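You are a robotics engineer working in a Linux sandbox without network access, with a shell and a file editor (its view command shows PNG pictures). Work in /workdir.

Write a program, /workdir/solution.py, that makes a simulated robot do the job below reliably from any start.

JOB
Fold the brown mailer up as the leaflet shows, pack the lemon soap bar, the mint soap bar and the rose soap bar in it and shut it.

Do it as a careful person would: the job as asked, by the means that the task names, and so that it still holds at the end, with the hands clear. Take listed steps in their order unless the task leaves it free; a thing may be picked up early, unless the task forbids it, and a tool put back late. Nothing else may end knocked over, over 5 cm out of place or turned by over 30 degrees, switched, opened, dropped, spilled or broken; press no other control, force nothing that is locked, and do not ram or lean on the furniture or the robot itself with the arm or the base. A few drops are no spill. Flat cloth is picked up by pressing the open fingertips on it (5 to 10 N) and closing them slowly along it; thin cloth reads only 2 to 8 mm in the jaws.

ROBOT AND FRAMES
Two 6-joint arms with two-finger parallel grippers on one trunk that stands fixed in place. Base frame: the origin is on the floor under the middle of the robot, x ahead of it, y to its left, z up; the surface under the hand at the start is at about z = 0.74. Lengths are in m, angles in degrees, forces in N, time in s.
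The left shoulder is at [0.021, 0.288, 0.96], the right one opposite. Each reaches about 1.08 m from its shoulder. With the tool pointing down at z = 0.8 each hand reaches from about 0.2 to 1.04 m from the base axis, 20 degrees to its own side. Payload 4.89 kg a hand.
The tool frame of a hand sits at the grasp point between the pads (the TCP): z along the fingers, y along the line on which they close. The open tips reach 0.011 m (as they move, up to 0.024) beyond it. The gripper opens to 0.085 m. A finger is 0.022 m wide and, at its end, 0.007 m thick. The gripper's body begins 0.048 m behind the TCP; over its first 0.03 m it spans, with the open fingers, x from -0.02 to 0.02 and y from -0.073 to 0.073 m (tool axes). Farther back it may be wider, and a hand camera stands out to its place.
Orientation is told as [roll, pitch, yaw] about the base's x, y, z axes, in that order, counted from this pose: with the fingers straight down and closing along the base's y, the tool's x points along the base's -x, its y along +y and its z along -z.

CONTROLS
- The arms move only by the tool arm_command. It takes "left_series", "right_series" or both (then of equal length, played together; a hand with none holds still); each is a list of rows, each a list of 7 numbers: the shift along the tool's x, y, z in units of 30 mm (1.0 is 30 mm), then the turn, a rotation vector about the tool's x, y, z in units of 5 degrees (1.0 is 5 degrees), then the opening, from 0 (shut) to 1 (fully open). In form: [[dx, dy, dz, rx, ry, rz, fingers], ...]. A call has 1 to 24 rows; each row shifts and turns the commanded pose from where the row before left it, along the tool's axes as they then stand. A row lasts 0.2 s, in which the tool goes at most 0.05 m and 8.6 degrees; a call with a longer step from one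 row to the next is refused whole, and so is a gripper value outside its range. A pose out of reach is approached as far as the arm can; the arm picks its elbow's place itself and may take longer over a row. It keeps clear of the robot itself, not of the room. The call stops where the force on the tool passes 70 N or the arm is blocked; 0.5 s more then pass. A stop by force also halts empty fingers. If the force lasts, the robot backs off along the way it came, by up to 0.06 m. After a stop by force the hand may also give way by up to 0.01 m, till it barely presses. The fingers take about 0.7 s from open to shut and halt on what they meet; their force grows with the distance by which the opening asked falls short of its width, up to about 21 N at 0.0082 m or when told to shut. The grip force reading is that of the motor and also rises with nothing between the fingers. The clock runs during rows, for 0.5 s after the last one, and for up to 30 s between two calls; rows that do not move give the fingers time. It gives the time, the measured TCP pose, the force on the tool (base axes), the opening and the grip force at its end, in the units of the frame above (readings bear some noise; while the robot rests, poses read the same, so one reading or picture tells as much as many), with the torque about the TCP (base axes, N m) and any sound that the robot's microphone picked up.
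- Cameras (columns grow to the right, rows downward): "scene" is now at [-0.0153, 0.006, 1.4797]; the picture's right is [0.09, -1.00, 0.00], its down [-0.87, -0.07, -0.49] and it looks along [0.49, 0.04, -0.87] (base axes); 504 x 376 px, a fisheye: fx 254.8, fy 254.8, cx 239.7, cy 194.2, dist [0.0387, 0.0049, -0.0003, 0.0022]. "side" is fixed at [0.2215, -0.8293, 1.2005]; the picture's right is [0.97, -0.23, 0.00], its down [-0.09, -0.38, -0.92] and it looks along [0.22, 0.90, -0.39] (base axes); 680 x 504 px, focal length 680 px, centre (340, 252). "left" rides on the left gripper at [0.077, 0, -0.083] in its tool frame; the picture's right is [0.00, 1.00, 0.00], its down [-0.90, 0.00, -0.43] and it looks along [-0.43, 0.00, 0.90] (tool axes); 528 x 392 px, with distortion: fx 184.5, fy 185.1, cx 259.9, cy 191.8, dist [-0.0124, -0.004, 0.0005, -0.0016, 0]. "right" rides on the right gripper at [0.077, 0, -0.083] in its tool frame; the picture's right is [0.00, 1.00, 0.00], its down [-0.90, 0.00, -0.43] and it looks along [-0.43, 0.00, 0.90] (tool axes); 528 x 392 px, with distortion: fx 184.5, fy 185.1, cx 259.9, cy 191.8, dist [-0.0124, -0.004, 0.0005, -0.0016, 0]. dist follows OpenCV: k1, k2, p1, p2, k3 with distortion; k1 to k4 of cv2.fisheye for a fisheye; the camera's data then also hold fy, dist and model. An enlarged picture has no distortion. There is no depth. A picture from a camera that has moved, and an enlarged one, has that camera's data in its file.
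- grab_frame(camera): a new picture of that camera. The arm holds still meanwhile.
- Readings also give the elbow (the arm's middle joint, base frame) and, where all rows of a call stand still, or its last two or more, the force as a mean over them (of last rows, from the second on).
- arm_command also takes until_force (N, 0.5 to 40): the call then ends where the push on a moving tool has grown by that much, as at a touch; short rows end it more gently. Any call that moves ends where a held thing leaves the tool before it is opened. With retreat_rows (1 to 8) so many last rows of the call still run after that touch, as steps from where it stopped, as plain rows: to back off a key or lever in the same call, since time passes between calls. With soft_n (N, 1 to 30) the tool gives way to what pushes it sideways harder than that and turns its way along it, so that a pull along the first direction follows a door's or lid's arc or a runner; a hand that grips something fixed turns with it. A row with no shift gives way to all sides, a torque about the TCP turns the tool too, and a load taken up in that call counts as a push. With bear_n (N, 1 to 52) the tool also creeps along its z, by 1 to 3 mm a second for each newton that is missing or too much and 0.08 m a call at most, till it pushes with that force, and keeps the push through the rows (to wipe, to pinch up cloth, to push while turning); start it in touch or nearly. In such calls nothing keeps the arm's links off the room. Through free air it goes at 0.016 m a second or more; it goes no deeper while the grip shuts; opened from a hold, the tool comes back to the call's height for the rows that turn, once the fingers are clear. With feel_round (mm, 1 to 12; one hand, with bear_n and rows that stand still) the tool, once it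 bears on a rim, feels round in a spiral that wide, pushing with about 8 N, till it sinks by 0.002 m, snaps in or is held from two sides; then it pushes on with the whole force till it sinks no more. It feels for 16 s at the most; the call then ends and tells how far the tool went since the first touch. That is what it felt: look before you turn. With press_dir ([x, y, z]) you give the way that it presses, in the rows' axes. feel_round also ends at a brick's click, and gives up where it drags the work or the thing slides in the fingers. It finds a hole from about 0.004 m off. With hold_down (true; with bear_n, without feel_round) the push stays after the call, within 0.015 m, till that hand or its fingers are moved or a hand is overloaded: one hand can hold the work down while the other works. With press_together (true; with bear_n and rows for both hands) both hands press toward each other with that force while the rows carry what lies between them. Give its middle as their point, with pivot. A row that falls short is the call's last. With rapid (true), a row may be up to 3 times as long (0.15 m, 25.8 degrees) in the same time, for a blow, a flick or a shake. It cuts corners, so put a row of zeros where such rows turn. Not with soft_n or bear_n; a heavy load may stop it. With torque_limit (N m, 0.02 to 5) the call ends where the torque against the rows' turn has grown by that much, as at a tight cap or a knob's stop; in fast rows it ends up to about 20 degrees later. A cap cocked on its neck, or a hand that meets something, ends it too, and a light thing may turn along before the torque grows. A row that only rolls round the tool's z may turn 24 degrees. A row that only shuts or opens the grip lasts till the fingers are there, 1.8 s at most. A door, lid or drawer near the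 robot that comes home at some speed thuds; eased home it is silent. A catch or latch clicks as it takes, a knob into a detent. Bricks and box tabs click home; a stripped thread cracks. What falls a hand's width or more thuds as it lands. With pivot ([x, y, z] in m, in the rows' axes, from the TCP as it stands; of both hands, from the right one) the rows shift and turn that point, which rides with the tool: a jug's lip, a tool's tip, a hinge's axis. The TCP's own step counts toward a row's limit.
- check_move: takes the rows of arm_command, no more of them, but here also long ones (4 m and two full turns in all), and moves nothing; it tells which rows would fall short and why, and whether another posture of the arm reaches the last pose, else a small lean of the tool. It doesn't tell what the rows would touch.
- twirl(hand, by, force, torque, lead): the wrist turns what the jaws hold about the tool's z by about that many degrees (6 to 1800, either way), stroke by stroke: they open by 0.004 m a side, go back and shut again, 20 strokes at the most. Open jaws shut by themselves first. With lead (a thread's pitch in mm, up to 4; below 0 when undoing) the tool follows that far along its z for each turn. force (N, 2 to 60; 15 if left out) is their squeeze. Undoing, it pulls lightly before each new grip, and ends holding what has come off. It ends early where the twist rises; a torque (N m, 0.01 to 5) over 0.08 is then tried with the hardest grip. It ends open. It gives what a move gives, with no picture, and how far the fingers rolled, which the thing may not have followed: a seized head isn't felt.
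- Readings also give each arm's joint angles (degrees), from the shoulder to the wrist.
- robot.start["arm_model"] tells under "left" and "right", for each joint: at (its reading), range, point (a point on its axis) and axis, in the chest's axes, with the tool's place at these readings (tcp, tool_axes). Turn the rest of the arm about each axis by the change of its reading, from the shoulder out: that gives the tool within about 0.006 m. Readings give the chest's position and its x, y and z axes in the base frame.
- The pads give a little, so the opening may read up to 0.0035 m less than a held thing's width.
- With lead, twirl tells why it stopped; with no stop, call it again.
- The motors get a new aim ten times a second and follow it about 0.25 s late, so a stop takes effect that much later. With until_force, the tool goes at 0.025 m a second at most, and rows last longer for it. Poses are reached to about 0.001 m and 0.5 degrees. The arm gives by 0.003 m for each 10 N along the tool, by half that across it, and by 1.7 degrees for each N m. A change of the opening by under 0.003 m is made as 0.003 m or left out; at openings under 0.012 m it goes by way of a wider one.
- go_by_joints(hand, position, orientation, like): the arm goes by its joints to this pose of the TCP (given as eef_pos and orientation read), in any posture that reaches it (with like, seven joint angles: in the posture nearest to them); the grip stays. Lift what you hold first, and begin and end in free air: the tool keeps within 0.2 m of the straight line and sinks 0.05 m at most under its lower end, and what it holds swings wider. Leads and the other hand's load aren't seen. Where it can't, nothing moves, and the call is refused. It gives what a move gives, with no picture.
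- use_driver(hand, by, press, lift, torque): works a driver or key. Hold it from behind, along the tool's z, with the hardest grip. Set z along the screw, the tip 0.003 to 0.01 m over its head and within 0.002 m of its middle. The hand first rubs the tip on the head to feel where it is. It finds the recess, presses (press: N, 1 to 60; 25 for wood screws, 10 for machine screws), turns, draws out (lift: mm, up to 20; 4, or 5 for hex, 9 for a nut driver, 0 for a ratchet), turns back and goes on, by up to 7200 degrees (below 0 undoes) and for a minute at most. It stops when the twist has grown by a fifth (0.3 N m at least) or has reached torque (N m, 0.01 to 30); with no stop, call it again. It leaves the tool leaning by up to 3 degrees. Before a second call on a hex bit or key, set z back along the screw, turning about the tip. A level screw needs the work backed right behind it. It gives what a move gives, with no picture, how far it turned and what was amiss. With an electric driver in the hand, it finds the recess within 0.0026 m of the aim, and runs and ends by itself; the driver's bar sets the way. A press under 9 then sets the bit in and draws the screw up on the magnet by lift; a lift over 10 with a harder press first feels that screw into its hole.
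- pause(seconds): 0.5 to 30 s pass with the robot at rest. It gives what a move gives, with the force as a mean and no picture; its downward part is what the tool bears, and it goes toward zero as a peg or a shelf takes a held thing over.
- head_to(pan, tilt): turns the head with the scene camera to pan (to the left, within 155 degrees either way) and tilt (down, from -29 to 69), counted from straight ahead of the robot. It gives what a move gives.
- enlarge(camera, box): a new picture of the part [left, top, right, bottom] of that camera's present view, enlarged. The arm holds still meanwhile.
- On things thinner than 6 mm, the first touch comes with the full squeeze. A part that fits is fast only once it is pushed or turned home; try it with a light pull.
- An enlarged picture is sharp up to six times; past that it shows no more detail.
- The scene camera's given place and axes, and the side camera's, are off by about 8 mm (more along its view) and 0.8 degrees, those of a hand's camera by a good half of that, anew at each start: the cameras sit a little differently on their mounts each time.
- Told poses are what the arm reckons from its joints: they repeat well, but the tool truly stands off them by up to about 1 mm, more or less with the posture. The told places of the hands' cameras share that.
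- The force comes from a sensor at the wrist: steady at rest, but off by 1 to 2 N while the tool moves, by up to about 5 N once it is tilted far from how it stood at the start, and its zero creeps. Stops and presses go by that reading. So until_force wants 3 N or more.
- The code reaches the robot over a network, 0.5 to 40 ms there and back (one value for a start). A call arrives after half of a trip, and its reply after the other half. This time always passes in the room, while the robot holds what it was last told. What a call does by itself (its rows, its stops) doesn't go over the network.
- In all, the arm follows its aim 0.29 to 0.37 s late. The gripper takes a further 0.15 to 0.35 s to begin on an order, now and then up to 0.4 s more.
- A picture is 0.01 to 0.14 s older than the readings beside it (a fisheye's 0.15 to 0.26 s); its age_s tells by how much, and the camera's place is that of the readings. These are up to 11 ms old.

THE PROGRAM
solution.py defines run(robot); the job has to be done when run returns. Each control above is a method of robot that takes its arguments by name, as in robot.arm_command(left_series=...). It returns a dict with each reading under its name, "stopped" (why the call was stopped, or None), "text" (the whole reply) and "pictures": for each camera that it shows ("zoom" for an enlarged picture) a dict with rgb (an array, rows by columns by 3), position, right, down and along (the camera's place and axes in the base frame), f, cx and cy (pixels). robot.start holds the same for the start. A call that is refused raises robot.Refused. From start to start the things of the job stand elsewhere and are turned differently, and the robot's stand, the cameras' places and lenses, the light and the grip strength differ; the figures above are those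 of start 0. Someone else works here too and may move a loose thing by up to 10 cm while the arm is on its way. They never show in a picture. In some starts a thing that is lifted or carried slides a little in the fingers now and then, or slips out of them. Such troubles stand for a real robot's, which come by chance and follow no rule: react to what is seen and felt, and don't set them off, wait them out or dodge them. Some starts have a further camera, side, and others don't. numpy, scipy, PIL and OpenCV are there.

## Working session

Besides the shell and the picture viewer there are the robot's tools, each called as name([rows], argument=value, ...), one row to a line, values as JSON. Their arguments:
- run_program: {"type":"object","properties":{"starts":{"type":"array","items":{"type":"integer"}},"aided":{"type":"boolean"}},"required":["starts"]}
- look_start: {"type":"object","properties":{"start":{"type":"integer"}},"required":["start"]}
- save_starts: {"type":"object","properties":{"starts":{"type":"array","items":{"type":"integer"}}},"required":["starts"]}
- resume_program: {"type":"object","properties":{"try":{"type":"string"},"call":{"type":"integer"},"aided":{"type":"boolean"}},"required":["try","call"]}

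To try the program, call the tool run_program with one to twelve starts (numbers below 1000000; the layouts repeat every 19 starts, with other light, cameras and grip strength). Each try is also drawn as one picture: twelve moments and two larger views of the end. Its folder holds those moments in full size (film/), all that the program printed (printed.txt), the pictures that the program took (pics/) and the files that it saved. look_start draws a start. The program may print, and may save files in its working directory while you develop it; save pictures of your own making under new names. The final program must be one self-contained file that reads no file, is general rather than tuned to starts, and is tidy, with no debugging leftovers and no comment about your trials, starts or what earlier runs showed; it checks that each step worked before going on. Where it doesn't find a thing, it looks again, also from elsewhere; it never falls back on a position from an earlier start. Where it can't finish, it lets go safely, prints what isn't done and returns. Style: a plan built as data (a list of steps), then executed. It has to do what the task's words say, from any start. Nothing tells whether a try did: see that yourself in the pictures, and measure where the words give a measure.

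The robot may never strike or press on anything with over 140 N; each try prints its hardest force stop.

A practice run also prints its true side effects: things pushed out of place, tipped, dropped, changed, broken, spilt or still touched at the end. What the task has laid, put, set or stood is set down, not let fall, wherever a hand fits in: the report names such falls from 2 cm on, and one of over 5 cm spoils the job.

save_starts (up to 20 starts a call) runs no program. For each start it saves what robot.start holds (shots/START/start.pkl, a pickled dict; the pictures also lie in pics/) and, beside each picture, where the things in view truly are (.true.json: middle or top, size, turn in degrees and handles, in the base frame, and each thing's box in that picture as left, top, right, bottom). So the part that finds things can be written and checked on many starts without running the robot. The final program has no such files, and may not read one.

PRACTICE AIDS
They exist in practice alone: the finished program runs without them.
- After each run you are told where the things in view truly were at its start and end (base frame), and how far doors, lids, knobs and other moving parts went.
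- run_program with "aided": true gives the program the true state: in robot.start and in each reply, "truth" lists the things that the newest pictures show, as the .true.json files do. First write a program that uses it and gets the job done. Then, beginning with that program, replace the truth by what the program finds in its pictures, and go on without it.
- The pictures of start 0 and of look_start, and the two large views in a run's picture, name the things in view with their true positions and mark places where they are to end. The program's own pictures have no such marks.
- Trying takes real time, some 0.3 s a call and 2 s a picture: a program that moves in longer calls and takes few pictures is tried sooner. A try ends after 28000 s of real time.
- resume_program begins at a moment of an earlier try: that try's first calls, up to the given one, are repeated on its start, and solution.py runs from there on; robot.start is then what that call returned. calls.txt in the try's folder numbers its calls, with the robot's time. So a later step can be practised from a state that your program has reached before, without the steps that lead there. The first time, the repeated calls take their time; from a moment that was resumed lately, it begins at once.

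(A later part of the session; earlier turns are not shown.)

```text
truly, at the start (base frame, m): brown mailer middle [0.362, 0.02, 0.741], turned -64.0 degrees; lemon soap bar middle [0.55, 0.266, 0.748], turned 154.0 degrees; brown mailer inside top [0.365, 0.022, 0.743], turned -64.0 degrees; mint soap bar middle [0.448, -0.294, 0.748], turned 42.0 degrees; rose soap bar middle [0.656, -0.163, 0.748], turned 132.0 degrees; brown mailer left lid wing middle [0.464, 0.186, 0.741], turned to 0.0 degrees (shut 90.0, open 0.0); brown mailer tuck flap middle [0.58, 0.125, 0.741], turned to -0.0 degrees (shut 90.0, open 0.0); brown mailer lid middle [0.51, 0.091, 0.741], turned to -0.0 degrees (shut 90.0, open 0.0); red ringed valve middle [0.45, 0.33, 0.774], turned -90.0 degrees; blue button middle [0.52, 0.33, 0.747], turned -90.0 degrees; filter housing middle [0.565, -0.403, 0.789], turned -90.0 degrees; brown mailer left back ear middle [0.387, 0.157, 0.741], turned to 0.0 degrees (shut 90.0, open 0.0); soap parcel leaflet middle [0.756, 0.124, 0.873], turned -95.0 degrees; brown mailer back wall middle [0.437, 0.056, 0.741], turned to -0.0 degrees (shut 90.0, open 0.0); blue ringed valve middle [0.45, 0.388, 0.774], turned -90.0 degrees; red button middle [0.52, 0.388, 0.747], turned -90.0 degrees
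truly, at the end (base frame, m): brown mailer middle [0.351, 0.004, 0.741], turned -91.0 degrees; lemon soap bar middle [0.356, 0.058, 0.751], turned 86.0 degrees; brown mailer inside top [0.355, 0.003, 0.743], turned -91.0 degrees; mint soap bar middle [0.354, -0.05, 0.751], turned 93.0 degrees; rose soap bar middle [0.354, 0.004, 0.751], turned 89.0 degrees; filter housing middle [0.385, -0.403, 0.789], turned -90.0 degrees; filter housing middle [0.475, -0.403, 0.789], turned -90.0 degrees; red ringed valve middle [0.45, 0.33, 0.774], turned -90.0 degrees; blue ringed valve middle [0.45, 0.388, 0.774], turned -90.0 degrees; spout ring middle [0.367, 0.355, 0.746], turned -90.0 degrees; filter housing middle [0.565, -0.403, 0.789], turned -90.0 degrees; blue button middle [0.52, 0.33, 0.747], turned -90.0 degrees; carbon cartridge middle [0.4, -0.485, 0.783], turned -90.0 degrees; valve collar middle [0.355, 0.435, 0.754], turned -90.0 degrees; red button middle [0.52, 0.388, 0.747], turned -90.0 degrees; mineral cartridge middle [0.48, -0.485, 0.783], turned -90.0 degrees
truly, parts that move: brown mailer left lid wing turns from 90 (shut) to 0 (open) degrees: 0 at the start, -0.1 to 147.5 on the way, 89 at the end; brown mailer tuck flap turns from 90 (shut) to 0 (open) degrees: -0 at the start, -50.8 to 118.3 on the way, 89 at the end; brown mailer lid turns from 90 (shut) to 0 (open) degrees: -0 at the start, -10.8 to 90.7 on the way, 90.7 at the end; brown mailer left back ear turns from 90 (shut) to 0 (open) degrees: 0 at the start, -25.3 to 139.9 on the way, 89.5 at the end; brown mailer back wall turns from 90 (shut) to 0 (open) degrees: -0 at the start, -0 to 146.9 on the way, 91.2 at the end; brown mailer right back ear turns from 90 (shut) to 0 (open) degrees: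 0 at the start, -25.3 to 157.5 on the way, 89.6 at the end; brown mailer right outer wall turns from 90 (shut) to 0 (open) degrees: -0 at the start, -0.1 to 90.5 on the way, 89.6 at the end; brown mailer right lid wing turns from 90 (shut) to 0 (open) degrees: 0 at the start, 0 to 147.9 on the way, 89 at the end
Trouble while trying to make room round the blank: stopped in row 17 (right hand): the force on the tool passed its limit at 70 N (the readings are from after the stop)

start 46: the program ran to its end; ended at 779 s after 344 calls; force stops 0; side effects: none; picture: runs/065_start46/film.png
truly, at the start (base frame, m): brown mailer middle [0.479, 0.045, 0.741], turned -100.0 degrees; lemon soap bar middle [0.625, 0.221, 0.748], turned 118.0 degrees; brown mailer inside top [0.483, 0.045, 0.743], turned -100.0 degrees; mint soap bar middle [0.617, -0.168, 0.748], turned 23.0 degrees; rose soap bar middle [0.715, -0.137, 0.748], turned -175.0 degrees; brown mailer left outer wall middle [0.501, 0.168, 0.741], turned to -0.0 degrees (shut 90.0, open 0.0); brown mailer left wall top middle [0.507, 0.203, 0.741], turned to -0.0 degrees (shut 90.0, open 0.0); brown mailer left back ear middle [0.579, 0.142, 0.741], turned to 0.0 degrees (shut 90.0, open 0.0); brown mailer left inner wall middle [0.513, 0.236, 0.741], turned to -0.0 degrees (shut 90.0, open 0.0); filter housing middle [0.535, -0.303, 0.789], turned -90.0 degrees; brown mailer left front ear middle [0.418, 0.171, 0.741], turned to -0.0 degrees (shut 90.0, open 0.0); brown mailer left lid wing middle [0.659, 0.12, 0.741], turned to 0.0 degrees (shut 90.0, open 0.0); filter housing middle [0.625, -0.303, 0.789], turned -90.0 degrees; brown mailer back wall middle [0.561, 0.031, 0.741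], turned to -0.0 degrees (shut 90.0, open 0.0); brown mailer front wall middle [0.398, 0.06, 0.741], turned to 0.0 degrees (shut 90.0, open 0.0); carbon cartridge middle [0.55, -0.385, 0.783], turned -90.0 degrees
truly, at the end (base frame, m): brown mailer middle [0.493, 0.059, 0.741], turned -92.0 degrees; lemon soap bar middle [0.501, 0.112, 0.751], turned -96.0 degrees; brown mailer inside top [0.497, 0.059, 0.743], turned -92.0 degrees; mint soap bar middle [0.494, 0.005, 0.751], turned -88.0 degrees; rose soap bar middle [0.496, 0.059, 0.751], turned -92.0 degrees; filter housing middle [0.535, -0.303, 0.789], turned -90.0 degrees; carbon cartridge middle [0.55, -0.385, 0.783], turned -90.0 degrees; brown mailer left wall top middle [0.496, 0.149, 0.804], turned to 91.3 degrees (shut 90.0, open 0.0); brown mailer left front ear middle [0.467, 0.15, 0.772], turned to 89.4 degrees (shut 90.0, open 0.0); brown mailer left outer wall middle [0.496, 0.152, 0.773], turned to 89.6 degrees (shut 90.0, open 0.0); filter housing middle [0.625, -0.303, 0.789], turned -90.0 degrees; brown mailer left lid wing middle [0.497, 0.141, 0.78], turned to 89.0 degrees (shut 90.0, open 0.0); brown mailer left inner wall middle [0.496, 0.145, 0.774], turned to 88.0 degrees (shut 90.0, open 0.0); spout ring middle [0.517, 0.455, 0.746], turned -90.0 degrees; brown mailer left back ear middle [0.524, 0.148, 0.771], turned to 89.5 degrees (shut 90.0, open 0.0); housing seal middle [0.483, -0.502, 0.755], turned -90.0 degrees
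truly, parts that move: brown mailer left outer wall turns from 90 (shut) to 0 (open) degrees: -0 at the start, -0 to 90.5 on the way, 89.6 at the end; brown mailer left wall top turns from 90 (shut) to 0 (open) degrees: -0 at the start, -0.3 to 94.3 on the way, 91.3 at the end; brown mailer left back ear turns from 90 (shut) to 0 (open) degrees: 0 at the start, -26.2 to 143.5 on the way, 89.5 at the end; brown mailer left inner wall turns from 90 (shut) to 0 (open) degrees: -0 at the start, -0 to 140 on the way, 88 at the end; brown mailer left front ear turns from 90 (shut) to 0 (open) degrees: -0 at the start, -39.7 to 149.7 on the way, 89.4 at the end; brown mailer left lid wing turns from 90 (shut) to 0 (open) degrees: 0 at the start, 0 to 147.5 on the way, 89 at the end; brown mailer back wall turns from 90 (shut) to 0 (open) degrees: -0 at the start, -0.1 to 147.2 on the way, 91.2 at the end; brown mailer front wall turns from 90 (shut) to 0 (open) degrees: 0 at the start, 0 to 149.8 on the way, 89.2 at the end
Trouble while trying to pack the mint soap bar: stopped in row 5 (right hand): the held thing left the tool

start 47: the program ran to its end; ended at 747 s after 333 calls; force stops 0; side effects: none; picture: runs/065_start47/film.png
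truly, at the start (base frame, m): brown mailer middle [0.486, 0.008, 0.741], turned -114.0 degrees; lemon soap bar middle [0.712, 0.223, 0.748], turned 140.0 degrees; brown mailer inside top [0.49, 0.006, 0.743], turned -114.0 degrees; mint soap bar middle [0.532, -0.198, 0.748], turned 70.0 degrees; rose soap bar middle [0.688, -0.221, 0.748], turned 111.0 degrees; brown mailer left inner wall middle [0.566, 0.184, 0.741], turned to -0.0 degrees (shut 90.0, open 0.0); filter housing middle [0.665, -0.353, 0.789], turned -90.0 degrees; brown mailer left wall top middle [0.552, 0.153, 0.741], turned to -0.0 degrees (shut 90.0, open 0.0); filter housing middle [0.575, -0.353, 0.789], turned -90.0 degrees; brown mailer left outer wall middle [0.538, 0.122, 0.741], turned to -0.0 degrees (shut 90.0, open 0.0); brown mailer left back ear middle [0.607, 0.077, 0.741], turned to 0.0 degrees (shut 90.0, open 0.0); red ringed valve middle [0.55, 0.38, 0.774], turned -90.0 degrees; blue button middle [0.62, 0.38, 0.747], turned -90.0 degrees; brown mailer left front ear middle [0.458, 0.144, 0.741], turned to -0.0 degrees (shut 90.0, open 0.0); brown mailer right lid wing middle [0.593, -0.156, 0.741], turned to 0.0 degrees (shut 90.0, open 0.0); filter housing middle [0.485, -0.353, 0.789], turned -90.0 degrees
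truly, at the end (base frame, m): brown mailer middle [0.491, 0.009, 0.741], turned -111.0 degrees; lemon soap bar middle [0.516, 0.058, 0.751], turned 65.0 degrees; brown mailer inside top [0.495, 0.008, 0.743], turned -111.0 degrees; mint soap bar middle [0.477, -0.04, 0.751], turned 73.0 degrees; rose soap bar middle [0.494, 0.01, 0.751], turned 69.0 degrees; filter housing middle [0.485, -0.353, 0.789], turned -90.0 degrees; carbon cartridge middle [0.5, -0.435, 0.783], turned -90.0 degrees; filter housing middle [0.575, -0.353, 0.789], turned -90.0 degrees; spout ring middle [0.467, 0.405, 0.746], turned -90.0 degrees; red ringed valve middle [0.55, 0.38, 0.774], turned -90.0 degrees; mineral cartridge middle [0.58, -0.435, 0.783], turned -90.0 degrees; blue ringed valve middle [0.55, 0.438, 0.774], turned -90.0 degrees; valve collar middle [0.455, 0.485, 0.754], turned -90.0 degrees; brown mailer right wall top middle [0.458, -0.075, 0.805], turned to 87.4 degrees (shut 90.0, open 0.0); brown mailer left wall top middle [0.524, 0.093, 0.805], turned to 86.7 degrees (shut 90.0, open 0.0); filter housing middle [0.665, -0.353, 0.789], turned -90.0 degrees
truly, parts that move: brown mailer left inner wall turns from 90 (shut) to 0 (open) degrees: -0 at the start, -0 to 139 on the way, 92.7 at the end; brown mailer left wall top turns from 90 (shut) to 0 (open) degrees: -0 at the start, -0.5 to 88.2 on the way, 86.7 at the end; brown mailer left outer wall turns from 90 (shut) to 0 (open) degrees: -0 at the start, -0 to 90.5 on the way, 89.6 at the end; brown mailer left back ear turns from 90 (shut) to 0 (open) degrees: 0 at the start, -25.5 to 157.9 on the way, 89.5 at the end; brown mailer left front ear turns from 90 (shut) to 0 (open) degrees: -0 at the start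, -45.2 to 151.9 on the way, 89.4 at the end; brown mailer right lid wing turns from 90 (shut) to 0 (open) degrees: 0 at the start, 0 to 148.8 on the way, 89 at the end; brown mailer right inner wall turns from 90 (shut) to 0 (open) degrees: -0 at the start, -0 to 139.9 on the way, 91.9 at the end; brown mailer right wall top turns from 90 (shut) to 0 (open) degrees: -0 at the start, -0 to 88.6 on the way, 87.4 at the end

start 49: the program ran to its end; ended at 741 s after 330 calls; force stops 0; side effects: none; picture: runs/065_start49/film.png
truly, at the start (base frame, m): brown mailer middle [0.441, -0.025, 0.741], turned -116.0 degrees; lemon soap bar middle [0.629, 0.205, 0.748], turned 73.0 degrees; brown mailer inside top [0.444, -0.026, 0.743], turned -116.0 degrees; mint soap bar middle [0.482, -0.285, 0.748], turned -65.0 degrees; rose soap bar middle [0.627, -0.265, 0.748], turned 149.0 degrees; filter housing middle [0.615, -0.453, 0.789], turned -90.0 degrees; blue button middle [0.57, 0.28, 0.747], turned -90.0 degrees; filter housing middle [0.525, -0.453, 0.789], turned -90.0 degrees; red button middle [0.57, 0.338, 0.747], turned -90.0 degrees; red ringed valve middle [0.5, 0.28, 0.774], turned -90.0 degrees; blue ringed valve middle [0.5, 0.338, 0.774], turned -90.0 degrees; brown mailer left inner wall middle [0.525, 0.15, 0.741], turned to -0.0 degrees (shut 90.0, open 0.0); silt cartridge middle [0.61, -0.535, 0.783], turned -90.0 degrees; brown mailer left wall top middle [0.51, 0.12, 0.741], turned to -0.0 degrees (shut 90.0, open 0.0); mineral cartridge middle [0.53, -0.535, 0.783], turned -90.0 degrees; brown mailer right lid wing middle [0.544, -0.19, 0.741], turned to 0.0 degrees (shut 90.0, open 0.0)
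truly, at the end (base frame, m): brown mailer middle [0.433, -0.038, 0.741], turned -109.0 degrees; lemon soap bar middle [0.455, 0.012, 0.751], turned 67.0 degrees; brown mailer inside top [0.437, -0.039, 0.743], turned -109.0 degrees; mint soap bar middle [0.419, -0.091, 0.751], turned -106.0 degrees; rose soap bar middle [0.436, -0.039, 0.751], turned 71.0 degrees; filter housing middle [0.435, -0.453, 0.789], turned -90.0 degrees; blue ringed valve middle [0.5, 0.338, 0.774], turned -90.0 degrees; valve collar middle [0.405, 0.385, 0.754], turned -90.0 degrees; spout ring middle [0.417, 0.305, 0.746], turned -90.0 degrees; red ringed valve middle [0.5, 0.28, 0.774], turned -90.0 degrees; filter housing middle [0.525, -0.453, 0.789], turned -90.0 degrees; valve collar middle [0.405, 0.46, 0.754], turned -90.0 degrees; brown mailer right wall top middle [0.403, -0.123, 0.805], turned to 87.3 degrees (shut 90.0, open 0.0); red button middle [0.57, 0.338, 0.747], turned -90.0 degrees; blue button middle [0.57, 0.28, 0.747], turned -90.0 degrees; brown mailer right back ear middle [0.43, -0.132, 0.771], turned to 89.5 degrees (shut 90.0, open 0.0)
truly, parts that move: brown mailer left inner wall turns from 90 (shut) to 0 (open) degrees: -0 at the start, -0 to 140.1 on the way, 88.1 at the end; brown mailer left wall top turns from 90 (shut) to 0 (open) degrees: -0 at the start, -0.5 to 92.6 on the way, 91.3 at the end; brown mailer right lid wing turns from 90 (shut) to 0 (open) degrees: 0 at the start, 0 to 147.2 on the way, 89 at the end; brown mailer right inner wall turns from 90 (shut) to 0 (open) degrees: -0 at the start, -0 to 139.7 on the way, 92 at the end; brown mailer right wall top turns from 90 (shut) to 0 (open) degrees: -0 at the start, -0 to 88.8 on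 the way, 87.3 at the end; brown mailer back wall turns from 90 (shut) to 0 (open) degrees: -0 at the start, -0.1 to 147.4 on the way, 91.1 at the end; brown mailer lid turns from 90 (shut) to 0 (open) degrees: -0 at the start, -11.4 to 90.9 on the way, 90.9 at the end; brown mailer left back ear turns from 90 (shut) to 0 (open) degrees: 0 at the start, -26.8 to 141.5 on the way, 89.5 at the end

start 50: the program ran to its end; ended at 713 s after 323 calls; force stops 0; side effects: none; picture: runs/065_start50/film.png
truly, at the start (base frame, m): brown mailer middle [0.383, -0.043, 0.741], turned -76.0 degrees; lemon soap bar middle [0.396, 0.257, 0.748], turned -85.0 degrees; brown mailer inside top [0.387, -0.042, 0.743], turned -76.0 degrees; mint soap bar middle [0.543, -0.233, 0.748], turned 41.0 degrees; rose soap bar middle [0.647, -0.196, 0.748], turned 76.0 degrees; filter housing middle [0.615, -0.403, 0.789], turned -90.0 degrees; filter housing middle [0.525, -0.403, 0.789], turned -90.0 degrees; silt cartridge middle [0.61, -0.485, 0.783], turned -90.0 degrees; brown mailer left lid wing middle [0.516, 0.099, 0.741], turned to 0.0 degrees (shut 90.0, open 0.0); mineral cartridge middle [0.53, -0.485, 0.783], turned -90.0 degrees; filter housing middle [0.435, -0.403, 0.789], turned -90.0 degrees; brown mailer right lid wing middle [0.568, -0.104, 0.741], turned to 0.0 degrees (shut 90.0, open 0.0); red ringed valve middle [0.5, 0.33, 0.774], turned -90.0 degrees; brown mailer left back ear middle [0.434, 0.086, 0.741], turned to 0.0 degrees (shut 90.0, open 0.0); blue button middle [0.57, 0.33, 0.747], turned -90.0 degrees; brown mailer right back ear middle [0.49, -0.132, 0.741], turned to 0.0 degrees (shut 90.0, open 0.0)
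truly, at the end (base frame, m): brown mailer middle [0.391, -0.044, 0.741], turned -75.0 degrees; lemon soap bar middle [0.382, 0.007, 0.751], turned -80.0 degrees; brown mailer inside top [0.395, -0.043, 0.743], turned -75.0 degrees; mint soap bar middle [0.408, -0.094, 0.751], turned -71.0 degrees; rose soap bar middle [0.392, -0.044, 0.751], turned 105.0 degrees; filter housing middle [0.435, -0.403, 0.789], turned -90.0 degrees; filter housing middle [0.525, -0.403, 0.789], turned -90.0 degrees; red ringed valve middle [0.5, 0.33, 0.774], turned -90.0 degrees; spout ring middle [0.417, 0.355, 0.746], turned -90.0 degrees; blue ringed valve middle [0.5, 0.388, 0.774], turned -90.0 degrees; valve collar middle [0.405, 0.435, 0.754], turned -90.0 degrees; carbon cartridge middle [0.45, -0.485, 0.783], turned -90.0 degrees; brown mailer right wall top middle [0.413, -0.131, 0.804], turned to 92.6 degrees (shut 90.0, open 0.0); blue button middle [0.57, 0.33, 0.747], turned -90.0 degrees; brown mailer right outer wall middle [0.414, -0.135, 0.773], turned to 89.6 degrees (shut 90.0, open 0.0); brown mailer right front ear middle [0.385, -0.139, 0.772], turned to 89.4 degrees (shut 90.0, open 0.0)
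truly, parts that move: brown mailer left lid wing turns from 90 (shut) to 0 (open) degrees: 0 at the start, -0.2 to 145.1 on the way, 89 at the end; brown mailer right lid wing turns from 90 (shut) to 0 (open) degrees: 0 at the start, 0 to 146.7 on the way, 89 at the end; brown mailer left back ear turns from 90 (shut) to 0 (open) degrees: 0 at the start, -26.5 to 157.3 on the way, 89.5 at the end; brown mailer right back ear turns from 90 (shut) to 0 (open) degrees: 0 at the start, -26.5 to 159.4 on the way, 89.5 at the end; brown mailer right inner wall turns from 90 (shut) to 0 (open) degrees: -0 at the start, -0 to 139 on the way, 86.8 at the end; brown mailer right wall top turns from 90 (shut) to 0 (open) degrees: -0 at the start, -0.5 to 94.7 on the way, 92.6 at the end; brown mailer back wall turns from 90 (shut) to 0 (open) degrees: -0 at the start, -0 to 147.3 on the way, 91.2 at the end; brown mailer lid turns from 90 (shut) to 0 (open) degrees: -0 at the start, -11.2 to 90.9 on the way, 90.9 at the end

start 52: the program ran to its end; ended at 759 s after 338 calls; force stops 0; side effects: none; picture: runs/065_start52/film.png
truly, at the start (base frame, m): brown mailer middle [0.379, 0.02, 0.741], turned -67.0 degrees; lemon soap bar middle [0.603, 0.319, 0.748], turned 86.0 degrees; brown mailer inside top [0.383, 0.022, 0.743], turned -67.0 degrees; mint soap bar middle [0.606, -0.097, 0.748], turned -102.0 degrees; rose soap bar middle [0.681, -0.2, 0.748], turned 7.0 degrees; filter housing middle [0.615, -0.353, 0.789], turned -90.0 degrees; silt cartridge middle [0.61, -0.435, 0.783], turned -90.0 degrees; filter housing middle [0.525, -0.353, 0.789], turned -90.0 degrees; red ringed valve middle [0.5, 0.38, 0.774], turned -90.0 degrees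; mineral cartridge middle [0.53, -0.435, 0.783], turned -90.0 degrees; blue button middle [0.57, 0.38, 0.747], turned -90.0 degrees; blue ringed valve middle [0.5, 0.438, 0.774], turned -90.0 degrees; red button middle [0.57, 0.438, 0.747], turned -90.0 degrees; filter housing middle [0.435, -0.353, 0.789], turned -90.0 degrees; brown mailer left lid wing middle [0.489, 0.182, 0.741], turned to 0.0 degrees (shut 90.0, open 0.0); spout ring middle [0.417, 0.405, 0.746], turned -90.0 degrees
truly, at the end (base frame, m): brown mailer middle [0.408, 0.049, 0.741], turned -78.0 degrees; lemon soap bar middle [0.402, 0.104, 0.751], turned 98.0 degrees; brown mailer inside top [0.412, 0.05, 0.743], turned -78.0 degrees; mint soap bar middle [0.423, -0.003, 0.751], turned -75.0 degrees; rose soap bar middle [0.41, 0.05, 0.751], turned -78.0 degrees; filter housing middle [0.435, -0.353, 0.789], turned -90.0 degrees; filter housing middle [0.525, -0.353, 0.789], turned -90.0 degrees; carbon cartridge middle [0.45, -0.435, 0.783], turned -90.0 degrees; red ringed valve middle [0.5, 0.38, 0.774], turned -90.0 degrees; spout ring middle [0.417, 0.405, 0.746], turned -90.0 degrees; mineral cartridge middle [0.53, -0.435, 0.783], turned -90.0 degrees; brown mailer left wall top middle [0.39, 0.137, 0.804], turned to 91.5 degrees (shut 90.0, open 0.0); blue ringed valve middle [0.5, 0.438, 0.774], turned -90.0 degrees; filter housing middle [0.615, -0.353, 0.789], turned -90.0 degrees; brown mailer left back ear middle [0.418, 0.143, 0.771], turned to 89.5 degrees (shut 90.0, open 0.0); brown mailer left outer wall middle [0.389, 0.141, 0.773], turned to 89.6 degrees (shut 90.0, open 0.0)
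truly, parts that move: brown mailer left lid wing turns from 90 (shut) to 0 (open) degrees: 0 at the start, 0 to 147.5 on the way, 89 at the end; brown mailer back wall turns from 90 (shut) to 0 (open) degrees: -0 at the start, -0.1 to 147 on the way, 91.1 at the end; brown mailer right back ear turns from 90 (shut) to 0 (open) degrees: 0 at the start, -25.5 to 158.3 on the way, 89.9 at the end; brown mailer lid turns from 90 (shut) to 0 (open) degrees: -0 at the start, -10.9 to 90.8 on the way, 90.8 at the end; brown mailer left back ear turns from 90 (shut) to 0 (open) degrees: 0 at the start, -25.5 to 156.5 on the way, 89.5 at the end; brown mailer front wall turns from 90 (shut) to 0 (open) degrees: 0 at the start, 0 to 151.7 on the way, 89.3 at the end; brown mailer right outer wall turns from 90 (shut) to 0 (open) degrees: -0 at the start, -0.1 to 90.5 on the way, 89.6 at the end; brown mailer left outer wall turns from 90 (shut) to 0 (open) degrees: -0 at the start, -0 to 90.5 on the way, 89.6 at the end

start 53: the program ran to its end; ended at 330 s after 155 calls; force stops 0; side effects: none; picture: runs/065_start53/film.png
truly, at the start (base frame, m): brown mailer middle [0.302, 0.054, 0.741], turned -85.0 degrees; lemon soap bar middle [0.514, 0.285, 0.748], turned -178.0 degrees; brown mailer inside top [0.306, 0.054, 0.743], turned -85.0 degrees; mint soap bar middle [0.478, -0.156, 0.748], turned 76.0 degrees; rose soap bar middle [0.574, -0.08, 0.748], turned -113.0 degrees; filter housing middle [0.565, -0.353, 0.789], turned -90.0 degrees; filter housing middle [0.475, -0.353, 0.789], turned -90.0 degrees; silt cartridge middle [0.56, -0.435, 0.783], turned -90.0 degrees; red ringed valve middle [0.45, 0.38, 0.774], turned -90.0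 degrees; blue button middle [0.52, 0.38, 0.747], turned -90.0 degrees; mineral cartridge middle [0.48, -0.435, 0.783], turned -90.0 degrees; brown mailer left lid wing middle [0.457, 0.172, 0.741], turned to 0.0 degrees (shut 90.0, open 0.0); filter housing middle [0.385, -0.353, 0.789], turned -90.0 degrees; blue ringed valve middle [0.45, 0.438, 0.774], turned -90.0 degrees; red button middle [0.52, 0.438, 0.747], turned -90.0 degrees; brown mailer left back ear middle [0.374, 0.172, 0.741], turned to 0.0 degrees (shut 90.0, open 0.0)
truly, at the end (base frame, m): brown mailer middle [0.326, 0.046, 0.741], turned -87.0 degrees; lemon soap bar middle [0.514, 0.285, 0.748], turned -178.0 degrees; brown mailer inside top [0.33, 0.047, 0.743], turned -87.0 degrees; mint soap bar middle [0.478, -0.156, 0.748], turned 76.0 degrees; rose soap bar middle [0.574, -0.08, 0.748], turned -113.0 degrees; filter housing middle [0.385, -0.353, 0.789], turned -90.0 degrees; filter housing middle [0.475, -0.353, 0.789], turned -90.0 degrees; brown mailer left lid wing middle [0.378, 0.154, 0.854], turned to 0.3 degrees (shut 90.0, open 0.0); red ringed valve middle [0.45, 0.38, 0.774], turned -90.0 degrees; carbon cartridge middle [0.4, -0.435, 0.783], turned -90.0 degrees; mineral cartridge middle [0.48, -0.435, 0.783], turned -90.0 degrees; filter housing middle [0.565, -0.353, 0.789], turned -90.0 degrees; blue ringed valve middle [0.45, 0.438, 0.774], turned -90.0 degrees; spout ring middle [0.367, 0.405, 0.746], turned -90.0 degrees; blue button middle [0.52, 0.38, 0.747], turned -90.0 degrees; brown mailer left back ear middle [0.37, 0.161, 0.772], turned to 9.7 degrees (shut 90.0, open 0.0)
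truly, parts that move: brown mailer left lid wing turns from 90 (shut) to 0 (open) degrees: 0 at the start, -0.1 to 0.3 on the way, 0.3 at the end; brown mailer left back ear turns from 90 (shut) to 0 (open) degrees: 0 at the start, -27 to 26.2 on the way, 9.7 at the end; brown mailer back wall turns from 90 (shut) to 0 (open) degrees: -0 at the start, -0.1 to 147.5 on the way, 87.1 at the end; brown mailer lid turns from 90 (shut) to 0 (open) degrees: -0 at the start, -0 to 6.7 on the way, 0.2 at the end; brown mailer left outer wall turns from 90 (shut) to 0 (open) degrees: -0 at the start, -0 to 0.1 on the way, 0 at the end; brown mailer right back ear turns from 90 (shut) to 0 (open) degrees: 0 at the start, -27 to 0.4 on the way, -12 at the end; brown mailer front wall turns from 90 (shut) to 0 (open) degrees: 0 at the start, 0 to 152.3 on the way, 89.5 at the end; brown mailer right outer wall turns from 90 (shut) to 0 (open) degrees: -0 at the start, -0 to 0.1 on the way, 0.1 at the end
Trouble while trying to fold the left back ear in: a pose is out of reach
Trouble while trying to fold the left back ear in: a pose is out of reach
Trouble while trying to fold the left back ear in: a pose is out of reach
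Trouble while trying to fold the left back ear in: a pose is out of reach
Not done: fold the left back ear in

start 54: the program ran to its end; ended at 735 s after 327 calls; force stops 0; side effects: none; picture: runs/065_start54/film.png
truly, at the start (base frame, m): brown mailer middle [0.382, 0.053, 0.741], turned -71.0 degrees; lemon soap bar middle [0.503, 0.303, 0.748], turned 19.0 degrees; brown mailer inside top [0.386, 0.054, 0.743], turned -71.0 degrees; mint soap bar middle [0.646, -0.25, 0.748], turned -146.0 degrees; rose soap bar middle [0.65, -0.137, 0.748], turned 114.0 degrees; filter housing middle [0.615, -0.353, 0.789], turned -90.0 degrees; filter housing middle [0.525, -0.353, 0.789], turned -90.0 degrees; silt cartridge middle [0.61, -0.435, 0.783], turned -90.0 degrees; brown mailer tuck flap middle [0.611, 0.132, 0.741], turned to -0.0 degrees (shut 90.0, open 0.0); brown mailer left lid wing middle [0.503, 0.206, 0.741], turned to 0.0 degrees (shut 90.0, open 0.0); soap parcel leaflet middle [0.825, 0.093, 0.873], turned -91.0 degrees; blue button middle [0.57, 0.38, 0.747], turned -90.0 degrees; red ringed valve middle [0.5, 0.38, 0.774], turned -90.0 degrees; mineral cartridge middle [0.53, -0.435, 0.783], turned -90.0 degrees; filter housing middle [0.435, -0.353, 0.789], turned -90.0 degrees; brown mailer right lid wing middle [0.572, 0.007, 0.741], turned to 0.0 degrees (shut 90.0, open 0.0)
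truly, at the end (base frame, m): brown mailer middle [0.41, 0.052, 0.741], turned -79.0 degrees; lemon soap bar middle [0.402, 0.11, 0.751], turned -83.0 degrees; brown mailer inside top [0.414, 0.053, 0.743], turned -79.0 degrees; mint soap bar middle [0.423, -0.005, 0.751], turned -76.0 degrees; rose soap bar middle [0.413, 0.053, 0.751], turned 100.0 degrees; filter housing middle [0.435, -0.353, 0.789], turned -90.0 degrees; filter housing middle [0.525, -0.353, 0.789], turned -90.0 degrees; carbon cartridge middle [0.45, -0.435, 0.783], turned -90.0 degrees; red ringed valve middle [0.5, 0.38, 0.774], turned -90.0 degrees; spout ring middle [0.417, 0.405, 0.746], turned -90.0 degrees; mineral cartridge middle [0.53, -0.435, 0.783], turned -90.0 degrees; brown mailer left wall top middle [0.394, 0.141, 0.805], turned to 89.4 degrees (shut 90.0, open 0.0); blue ringed valve middle [0.5, 0.438, 0.774], turned -90.0 degrees; filter housing middle [0.615, -0.353, 0.789], turned -90.0 degrees; brown mailer left back ear middle [0.422, 0.146, 0.771], turned to 89.5 degrees (shut 90.0, open 0.0); brown mailer left outer wall middle [0.393, 0.144, 0.773], turned to 89.6 degrees (shut 90.0, open 0.0)
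truly, parts that move: brown mailer tuck flap turns from 90 (shut) to 0 (open) degrees: -0 at the start, -51.9 to 118 on the way, 88.7 at the end; brown mailer left lid wing turns from 90 (shut) to 0 (open) degrees: 0 at the start, -1.3 to 147.1 on the way, 89 at the end; brown mailer right lid wing turns from 90 (shut) to 0 (open) degrees: 0 at the start, 0 to 149.8 on the way, 89 at the end; brown mailer left inner wall turns from 90 (shut) to 0 (open) degrees: -0 at the start, -0 to 140 on the way, 90 at the end; brown mailer left back ear turns from 90 (shut) to 0 (open) degrees: 0 at the start, -26.9 to 157.8 on the way, 89.5 at the end; brown mailer back wall turns from 90 (shut) to 0 (open) degrees: -0 at the start, -0 to 147.4 on the way, 91.1 at the end; brown mailer right back ear turns from 90 (shut) to 0 (open) degrees: 0 at the start, -26.9 to 157.5 on the way, 89.7 at the end; brown mailer right outer wall turns from 90 (shut) to 0 (open) degrees: -0 at the start, -0 to 90.5 on the way, 89.6 at the end

start 55: the program ran to its end; ended at 767 s after 343 calls; force stops 0; side effects: none; picture: runs/065_start55/film.png
truly, at the start (base frame, m): brown mailer middle [0.537, 0.042, 0.741], turned -97.0 degrees; lemon soap bar middle [0.733, 0.234, 0.748], turned -147.0 degrees; brown mailer inside top [0.541, 0.042, 0.743], turned -97.0 degrees; mint soap bar middle [0.663, -0.19, 0.748], turned 101.0 degrees; rose soap bar middle [0.762, -0.129, 0.748], turned 166.0 degrees; red ringed valve middle [0.6, 0.33, 0.774], turned -90.0 degrees; blue ringed valve middle [0.6, 0.388, 0.774], turned -90.0 degrees; blue button middle [0.67, 0.33, 0.747], turned -90.0 degrees; red button middle [0.67, 0.388, 0.747], turned -90.0 degrees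; filter housing middle [0.535, -0.403, 0.789], turned -90.0 degrees; filter housing middle [0.625, -0.403, 0.789], turned -90.0 degrees; spout ring middle [0.517, 0.355, 0.746], turned -90.0 degrees; brown mailer left inner wall middle [0.562, 0.235, 0.741], turned to -0.0 degrees (shut 90.0, open 0.0); brown mailer right inner wall middle [0.512, -0.15, 0.741], turned to -0.0 degrees (shut 90.0, open 0.0); valve collar middle [0.505, 0.435, 0.754], turned -90.0 degrees; brown mailer left wall top middle [0.557, 0.201, 0.741], turned to -0.0 degrees (shut 90.0, open 0.0)
truly, at the end (base frame, m): brown mailer middle [0.532, 0.038, 0.741], turned -102.0 degrees; lemon soap bar middle [0.549, 0.093, 0.751], turned 72.0 degrees; brown mailer inside top [0.536, 0.037, 0.743], turned -102.0 degrees; mint soap bar middle [0.525, -0.017, 0.751], turned 82.0 degrees; rose soap bar middle [0.535, 0.038, 0.751], turned 78.0 degrees; filter housing middle [0.535, -0.403, 0.789], turned -90.0 degrees; spout ring middle [0.517, 0.355, 0.746], turned -90.0 degrees; valve collar middle [0.505, 0.435, 0.754], turned -90.0 degrees; red ringed valve middle [0.6, 0.33, 0.774], turned -90.0 degrees; carbon cartridge middle [0.55, -0.485, 0.783], turned -90.0 degrees; filter housing middle [0.625, -0.403, 0.789], turned -90.0 degrees; blue ringed valve middle [0.6, 0.388, 0.774], turned -90.0 degrees; brown mailer left wall top middle [0.551, 0.126, 0.805], turned to 90.1 degrees (shut 90.0, open 0.0); brown mailer left front ear middle [0.522, 0.132, 0.772], turned to 89.4 degrees (shut 90.0, open 0.0); valve collar middle [0.505, 0.51, 0.754], turned -90.0 degrees; brown mailer left outer wall middle [0.551, 0.13, 0.773], turned to 89.6 degrees (shut 90.0, open 0.0)
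truly, parts that move: brown mailer left inner wall turns from 90 (shut) to 0 (open) degrees: -0 at the start, -0 to 139.8 on the way, 89.3 at the end; brown mailer right inner wall turns from 90 (shut) to 0 (open) degrees: -0 at the start, -0 to 139.4 on the way, 89.2 at the end; brown mailer left wall top turns from 90 (shut) to 0 (open) degrees: -0 at the start, -0.5 to 91.3 on the way, 90.1 at the end; brown mailer left front ear turns from 90 (shut) to 0 (open) degrees: -0 at the start, -45.7 to 151.7 on the way, 89.4 at the end; brown mailer back wall turns from 90 (shut) to 0 (open) degrees: -0 at the start, -0 to 146.4 on the way, 91.1 at the end; brown mailer left back ear turns from 90 (shut) to 0 (open) degrees: 0 at the start, -23.9 to 142.1 on the way, 89.5 at the end; brown mailer lid turns from 90 (shut) to 0 (open) degrees: -0 at the start, -11.6 to 89.7 on the way, 89.6 at the end; brown mailer right back ear turns from 90 (shut) to 0 (open) degrees: 0 at the start, -23.9 to 157.6 on the way, 89.5 at the end
Trouble while trying to pack the lemon soap bar: stopped in row 24 (left hand): the held thing left the tool
```

```bash
cd /workdir; dev/s
```

```text
##### runs/065_start38
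1   next [350. -50. -85.] cost now 1696 z 740.1 edge 194
1   next None cost now 24 z 740.1 edge 194
13 !! Trouble while trying to pack the mint soap bar: the mint bar is not between the fingers
13 !! Trouble while trying to pack the mint soap bar: stopped in row 7 (right hand): the held thing left the tool
18 ALL BW=89 FW=90 L=90 LBE=89 LFE=90 LIW=89 LLW=88 LOW=90 LWT=91 RBE=90 RFE=91 RIW=86 RLW=88 ROW=90 RWT=93 TF=90
18 END 789.3
  worst err [1.2, 0.6] share 0.72 fmax (40.0, '2') clicks 2 gauges 82 76 88 87 97 87 97 89 90 90 88 88 37 90
##### runs/065_start40
1   next [340. -30. -85.] cost now 16658 z 740.2 edge 198
1   next None cost now 26 z 740.2 edge 198
18 ALL BW=89 FW=90 L=90 LBE=90 LFE=90 LIW=95 LLW=88 LOW=90 LWT=85 RBE=90 RFE=90 RIW=90 RLW=88 ROW=90 RWT=90 TF=90
18 END 781.0
  worst err [1.3, 0.5] share 0.75 fmax (39.0, '2') clicks 2 gauges 88 76 88 87 97 87 97 89 90 90 88 88 37 90
##### runs/065_start41
1   next [ 450. -100.  -75.] cost now 8766 z 740.3 edge 294
1   next None cost now 27 z 740.3 edge 294
4 !! Trouble while trying to crease the back wall: the mailer is not seen in the shape that it should have
4 !! Trouble while trying to crease the back wall: the mailer is not seen in the shape that it should have
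4 !! Trouble while trying to crease the back wall: the mailer is not seen in the shape that it should have
4 !! Trouble while trying to crease the back wall: the mailer is not seen in the shape that it should have
4 !! Not done: crease the back wall
4 ALL BW=74 FW=90 L=1 LFE=-22 RFE=-22
4 END 285.9
  worst err [1.3, 0.3] share 0.41 fmax (40.0, '2') clicks 0 gauges 88 76
##### runs/065_start43
1   next [330.   0. -90.] cost now 42801 z 740.2 edge 194
1    (37 stopped in row 17 (right hand): the force on the tool passed its limit at 7)
1 !! Trouble while trying to make room round the blank: stopped in row 17 (right hand): the force on the tool passed its limit at 70 N (the readings are from after the stop)
1   next None cost now 198 z 740.2 edge 194
18 ALL BW=91 FW=90 L=91 LBE=89 LFE=91 LIW=87 LLW=89 LOW=90 LWT=92 RBE=90 RFE=90 RIW=87 RLW=87 ROW=90 RWT=91 TF=89
18 END 749.7
  worst err [12.0, 15.5] share 0.08 fmax (40.0, '2') clicks 2 gauges 88 76 88 81 97 87 97 89 90 90 88 88 37 90
##### runs/065_start46
1   next [480.  60. -90.] cost now 316 z 740.2 edge 342
1   next None cost now 3 z 740.2 edge 342
13 !! Trouble while trying to pack the mint soap bar: stopped in row 5 (right hand): the held thing left the tool
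18 ALL BW=91 FW=90 L=90 LBE=89 LFE=89 LIW=88 LLW=89 LOW=90 LWT=92 RBE=90 RFE=89 RIW=86 RLW=89 ROW=90 RWT=94 TF=89
18 END 779.0
  worst err [1.4, 0.6] share 0.68 fmax (38.0, '2') clicks 2 gauges 88 76 88 87 97 87 97 89 90 90 88 88 37 90
##### runs/065_start47
1   next None cost now 89 z 739.8 edge 290
1   next None cost now 40 z 739.8 edge 290
18 ALL BW=89 FW=91 L=92 LBE=90 LFE=90 LIW=92 LLW=88 LOW=90 LWT=88 RBE=90 RFE=91 RIW=92 RLW=88 ROW=90 RWT=89 TF=88
18 END 746.5
  worst err [1.9, 0.4] share 0.66 fmax (37.0, '2') clicks 2 gauges 88 76 88 87 97 87 97 89 90 90 88 88 37 90
##### runs/065_start49
1   next [ 420.  -40. -105.] cost now 2025 z 740.3 edge 246
1   next None cost now 34 z 740.3 edge 246
18 ALL BW=89 FW=91 L=91 LBE=89 LFE=90 LIW=88 LLW=88 LOW=90 LWT=93 RBE=90 RFE=90 RIW=92 RLW=89 ROW=90 RWT=89 TF=89
18 END 740.5
  worst err [1.3, 0.5] share 0.72 fmax (50.0, '10') clicks 2 gauges 88 76 88 81 97 87 97 89 90 90 88 88 37 90
##### runs/065_start50
1   next None cost now 38 z 740.0 edge 242
18 ALL BW=89 FW=91 L=91 LBE=90 LFE=91 LIW=87 LLW=88 LOW=90 LWT=92 RBE=90 RFE=90 RIW=86 RLW=87 ROW=90 RWT=94 TF=89
18 END 713.2
  worst err [1.0, 0.4] share 0.57 fmax (61.0, '10') clicks 2 gauges 82 76 88 87 97 87 97 89 90 90 88 88 37 90
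##### runs/065_start52
1   next [400.  50. -80.] cost now 19661 z 740.4 edge 246
1   next None cost now 17 z 740.4 edge 246
18 ALL BW=89 FW=90 L=91 LBE=90 LFE=90 LIW=87 LLW=88 LOW=90 LWT=92 RBE=90 RFE=90 RIW=88 RLW=87 ROW=90 RWT=93 TF=89
18 END 758.6
  worst err [2.8, 0.6] share 0.7 fmax (43.0, '10') clicks 2 gauges 82 76 88 87 97 87 97 89 90 90 88 88 37 90
##### runs/065_start53
1   next [340.  50. -95.] cost now 39346 z 739.9 edge 198
1   next None cost now 1001 z 739.9 edge 198
5    (105 left hand out of reach, approached as far as the arm can: row 5 (row 5: the arm would meet the robot's body; short by 0.)
5 !! Trouble while trying to fold the left back ear in: a pose is out of reach
5    (108 left hand out of reach, approached as far as the arm can: row 5 (row 5: the arm would meet the robot's body; short by 0.)
5    (119 left hand out of reach, approached as far as the arm can: row 3 (row 3: the arm would meet the robot's body; short by 0.)
5 !! Trouble while trying to fold the left back ear in: a pose is out of reach
5    (122 left hand out of reach, approached as far as the arm can: row 6 (row 6: the arm would meet the robot's body; short by 0.)
5    (133 left hand out of reach, approached as far as the arm can: row 3 (row 3: the arm would meet the robot's body; short by 0.)
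5 !! Trouble while trying to fold the left back ear in: a pose is out of reach
5    (136 left hand out of reach, approached as far as the arm can: row 6 (row 6: the arm would meet the robot's body; short by 0.)
5    (147 left hand out of reach, approached as far as the arm can: row 3 (row 3: the arm would meet the robot's body; short by 0.)
5 !! Trouble while trying to fold the left back ear in: a pose is out of reach
5    (150 left hand out of reach, approached as far as the arm can: row 6 (row 6: the arm would meet the robot's body; short by 0.)
5 !! Not done: fold the left back ear in
5 ALL BW=87 FW=91 L=1 LBE=11 LFE=-26 RBE=-12 RFE=-26
5 END 329.7
  worst err [1.3, 0.6] share 0.74 fmax (42.0, '2') clicks 0 gauges 88 76 88
##### runs/065_start54
1   next [400.  50. -80.] cost now 10235 z 739.8 edge 242
1   next None cost now 0 z 739.8 edge 242
18 ALL BW=90 FW=90 L=90 LBE=90 LFE=90 LIW=90 LLW=88 LOW=90 LWT=90 RBE=90 RFE=90 RIW=87 RLW=88 ROW=90 RWT=94 TF=89
18 END 735.0
  worst err [1.9, 0.7] share 0.72 fmax (41.0, '2') clicks 2 gauges 88 76 88 87 97 87 97 89 90 90 88 88 37 90
##### runs/065_start55
1   next [ 520.   40. -100.] cost now 393 z 740.3 edge 338
1   next None cost now 20 z 740.3 edge 338
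12 !! Trouble while trying to pack the lemon soap bar: stopped in row 24 (left hand): the held thing left the tool
18 ALL BW=89 FW=89 L=90 LBE=89 LFE=90 LIW=89 LLW=89 LOW=90 LWT=91 RBE=90 RFE=91 RIW=89 RLW=88 ROW=90 RWT=91 TF=90
18 END 767.3
  worst err [0.8, 0.4] share 0.74 fmax (35.0, '2') clicks 2 gauges 82 76 88 87 97 87 97 89 90 90 88 88 37 90
```

```bash
cd /workdir; for a in 38:13 46:13 55:12; do k=${a%:*}; s=${a#*:}; echo "--- $k"; sed -n "/^== $s /,/^== $((s+1)) /p" runs/065_start$k/log.txt | grep -v '  fit' | cut -c1-150 | awk '/!!/{n++} {print} /held thing left the tool$/{c=7} c&&!--c{exit}' | tail -22; done; echo; sed -n "/^== 1 /,/^== 2 /p;/^== 5 /,/^!!/p" runs/065_start53/log.txt | grep -v '  bar'| cut -c1-190; sed -n "/^== 4 /,/^!!/p" runs/065_start41/log.txt | cut -c1-150
```

```text
--- 38
 242 r 203.0,114.9,6.3 F 2,-1,0 w33.5 | 
!! Trouble while trying to pack the mint soap bar: the mint bar is not between the fingers
 243 r 210.0,125.0,73.7 F 2,-1,-0 w53.5 | 
  bar 250 lemon 0.18 at [-51.9   5.7  -1.1] err [ 1.  -0.6  3. ]
  bar 250 lemon 0.17 at [-51.9   5.7  -1.1] err [ 1.  -0.6  3. ]
  bar 250 mint 0.33 at [236.6  26.  -28.1] err [ 1.   0.4 -2. ]
  bar 250 rose 0.28 at [254.5 225.7 -82.1] err [-2.  -0.6 -1. ]
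  carry 1 (42.0, -10) yaw -117 [[236, 26, 36, -117], [180, 26, 36, -88], [180, -25, 36, -88], [165, -15, 86, -88]] tight 0 0.1s
 251 r 230.8,15.8,78.5 F 0,-1,-1 w64.0 | M0.4,0.9/-0.1
  bar 253 mint 0.35 at [236.6  26.  -25.1] err [1.  0.4 1. ]
  carry 1 (42.0, -10) yaw -114 [[236, 26, 36, -114], [180, 26, 36, -88], [180, -25, 36, -88], [165, -15, 86, -88]] tight 0 0.0s
 254 r 232.8,19.8,52.0 F -0,-0,-0 w64.0 | 
 255 r 236.3,26.6,7.6 F 0,-1,-0 w64.0 | 
 256 r 236.6,26.1,8.2 F 0,-1,-2 w42.0 | mint(236,24,11/-25)
   (257 stopped in row 7 (right hand): the held thing left the tool; the commanded )
!! Trouble while trying to pack the mint soap bar: stopped in row 7 (right hand): the held thing left the tool
 258 r 179.7,-24.6,105.1 F 0,-1,-1 w54.0 | mint(203,25,8/-11)
  bar 265 lemon 0.17 at [-51.9   5.5  -1.1] err [ 1.  -0.7  3. ]
  bar 265 lemon 0.19 at [-51.9   5.5  -1.1] err [ 1.  -0.7  3. ]
  bar 265 mint 0.35 at [202.5  24.8 -10.1] err [0.  0.3 1. ]
  bar 265 rose 0.27 at [254.2 225.9 -82.1] err [-2.  -0.7 -1. ]
  carry 1 (42.0, -10) yaw -99 [[202, 24, 36, -99], [180, 24, 36, -88], [180, -24, 36, -88], [165, -15, 86, -88]] tight 0 0.0s
--- 46
== 13 pack the mint soap bar (call 237, 515 s)
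  carry 1 (42.0, -10) yaw -159 [[219, 135, 86, -159], [260, 135, 86, -159], [260, -24, 86, -159], [165, -14, 86, -92]] tight 350 0.2s
 238 r 207.5,130.5,79.4 F 0,0,0 w64.4 | 
  bar 240 mint 0.37 at [222.  136.2 -63.4] err [ 0.  -1.5  1. ]
  carry 1 (42.0, -10) yaw -156 [[221, 136, 86, -156], [260, 136, 86, -156], [260, -24, 86, -156], [165, -14, 86, -92]] tight 802 0.2s
 241 r 215.1,133.0,52.3 F 1,1,-0 w64.4 | 
 242 r 222.6,136.4,8.3 F 0,1,-0 w64.4 | 
 243 r 222.2,136.3,9.2 F 0,0,-1 w42.4 | 
   (244 stopped in row 5 (right hand): the held thing left the tool; the commanded )
!! Trouble while trying to pack the mint soap bar: stopped in row 5 (right hand): the held thing left the tool
 245 r 239.7,131.1,155.4 F 0,1,-1 w53.6 | mint(218,132,8/-57)
  bar 252 lemon 0.20 at [-54.5   8.5  -3.3] err [2. 1. 1.]
  bar 252 lemon 0.21 at [-54.5   8.5  -3.3] err [2. 1. 1.]
  bar 252 mint 0.33 at [216.1 131.2 -57.3] err [-1.  1.  0.]
  bar 252 rose 0.29 at [183.5 229.8 -81.3] err [-3.  1.  1.]
  carry 1 (42.0, -10) yaw 30 [[216, 131, 36, 30], [216, 131, 36, 30], [216, -24, 36, 30], [164, -14, 86, -92]] tight 384 0.2s
--- 55
== 12 pack the lemon soap bar (call 218, 470 s)
  carry -1 (42.0, -10) yaw 33 [[-235, 160, 36, 33], [-235, 160, 36, -101], [-235, -24, 36, -101], [-165, -14, 86, -101]] tight 40 0.1s
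 219 l -227.0,168.1,78.6 F -0,0,0 w64.2 | 
  bar 221 lemon 0.15 at [-234.3  158.5  -45.1] err [-1.   0.6  0. ]
  carry -1 (42.0, -10) yaw 33 [[-234, 158, 36, 33], [-234, 158, 36, -101], [-234, -24, 36, -101], [-165, -14, 86, -101]] tight 25 0.1s
 222 l -229.1,162.9,51.3 F 0,0,0 w64.2 | 
 223 l -234.1,157.8,7.5 F -1,0,0 w64.2 | 
 224 l -233.6,157.4,7.8 F -1,0,0 w42.2 | lemo(-233,159,11/-45)
   (225 stopped in row 24 (left hand): the held thing left the tool; the commanded )
!! Trouble while trying to pack the lemon soap bar: stopped in row 24 (left hand): the held thing left the tool
 226 r 372.6,-31.9,278.6 F 0,-0,-0 | lemo(-234,50,8/2)
  bar 233 lemon 0.26 at [-235.4   50.    -0.1] err [ 0.   1.5 -2. ]
  bar 233 mint 0.28 at [193.6 177.3  23.9] err [-1.   2.5  1. ]
  bar 233 rose 0.29 at [115.1 258.8  86.9] err [-4.   1.5 -1. ]
  carry -1 (42.0, -10) yaw -102 [[-235, 50, 36, -102], [-220, 50, 36, -102], [-219, -25, 36, -102], [-165, -15, 86, -101]] tight 557 0.1s
 234 l -235.9,37.5,79.5 F -0,-0,0 w64.2 | 

== 1 make room round the blank (call 33, 44 s)
  next [340.  50. -95.] cost now 39346 z 739.9 edge 198
 34 r 44.9,-83.5,39.3 F -1,1,0 l -105.2,170.1,40.3 F 0,-1,1 | 
 35 r 45.2,-83.6,11.9 F 1,0,0 l -105.2,170.3,12.2 F -0,0,-0 | 
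 36 r 44.9,-83.3,2.4 F 2,-2,16 l -104.8,170.2,2.8 F -2,-4,16 | 
 37 r 34.0,-43.9,2.4 F -0,1,14 l -62.2,231.6,2.9 F -5,-8,17 | M4.1,30.8/-8.0
 39 r 363.1,111.0,209.2 F -0,-0,-1 l -275.4,56.7,210.0 F 1,1,0 | M-1.7,-6.2/2.0
  fit 40 share 0.98 at [333.8  52.4 -93.6] err [0.2 0.2 0.6]  0.1s
  next None cost now 1001 z 739.9 edge 198
 43 r 367.6,108.3,209.1 F -0,-0,-1 l -272.0,69.8,209.9 F 0,1,0 | M0.2,0.2/0.6
== 2 fold the front wall up (call 43, 65 s)
== 5 fold the left back ear in (call 99, 208 s)
 100 r 29.4,-4.8,40.3 F 0,1,0 | 
 101 r 20.7,0.1,12.3 F -0,0,-1 | LBE=-12
 102 r 20.7,0.2,4.8 F 3,-4,24 | 
  fit 103 share 0.81 at [333.5  52.7 -93.5] err [ 0.3 -0.4  0.3] l-0 tf-1 rlw0 llw0 0.1s
 104 l -138.0,37.9,18.2 F -1,-1,-0 w85.0 | 
   (105 left hand out of reach, approached as far as the arm can: row 5 (row 5: the arm would meet the robot's body; short by 0.)
!! Trouble while trying to fold the left back ear in: a pose is out of reach
== 4 crease the back wall (call 87, 173 s)
 88 l -191.6,-1.0,34.9 F -0,0,0 w56.1 | 
 89 l -192.2,-0.4,11.6 F -1,0,0 w56.1 | 
 90 l -192.5,0.4,3.0 F -3,-2,25 w60.9 | 
  fit 91 share 0.43 at [ 457.  -101.9  -75.2] err [-1.   0.2  0. ] l-3 tf-0 rlw-2 llw0 0.1s
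  fit 94 share 0.45 at [ 457.3 -101.7  -75.1] err [-0.9 -0.1  0. ] l-3 tf-5 rlw-2 llw1 0.1s
  fit 97 share 0.44 at [ 456.9 -102.   -75.1] err [-1.1  0.3 -0. ] l-3 tf-2 rlw-2 llw-1 0.1s
!! Trouble while trying to crease the back wall: the mailer is not seen in the shape that it should have
```

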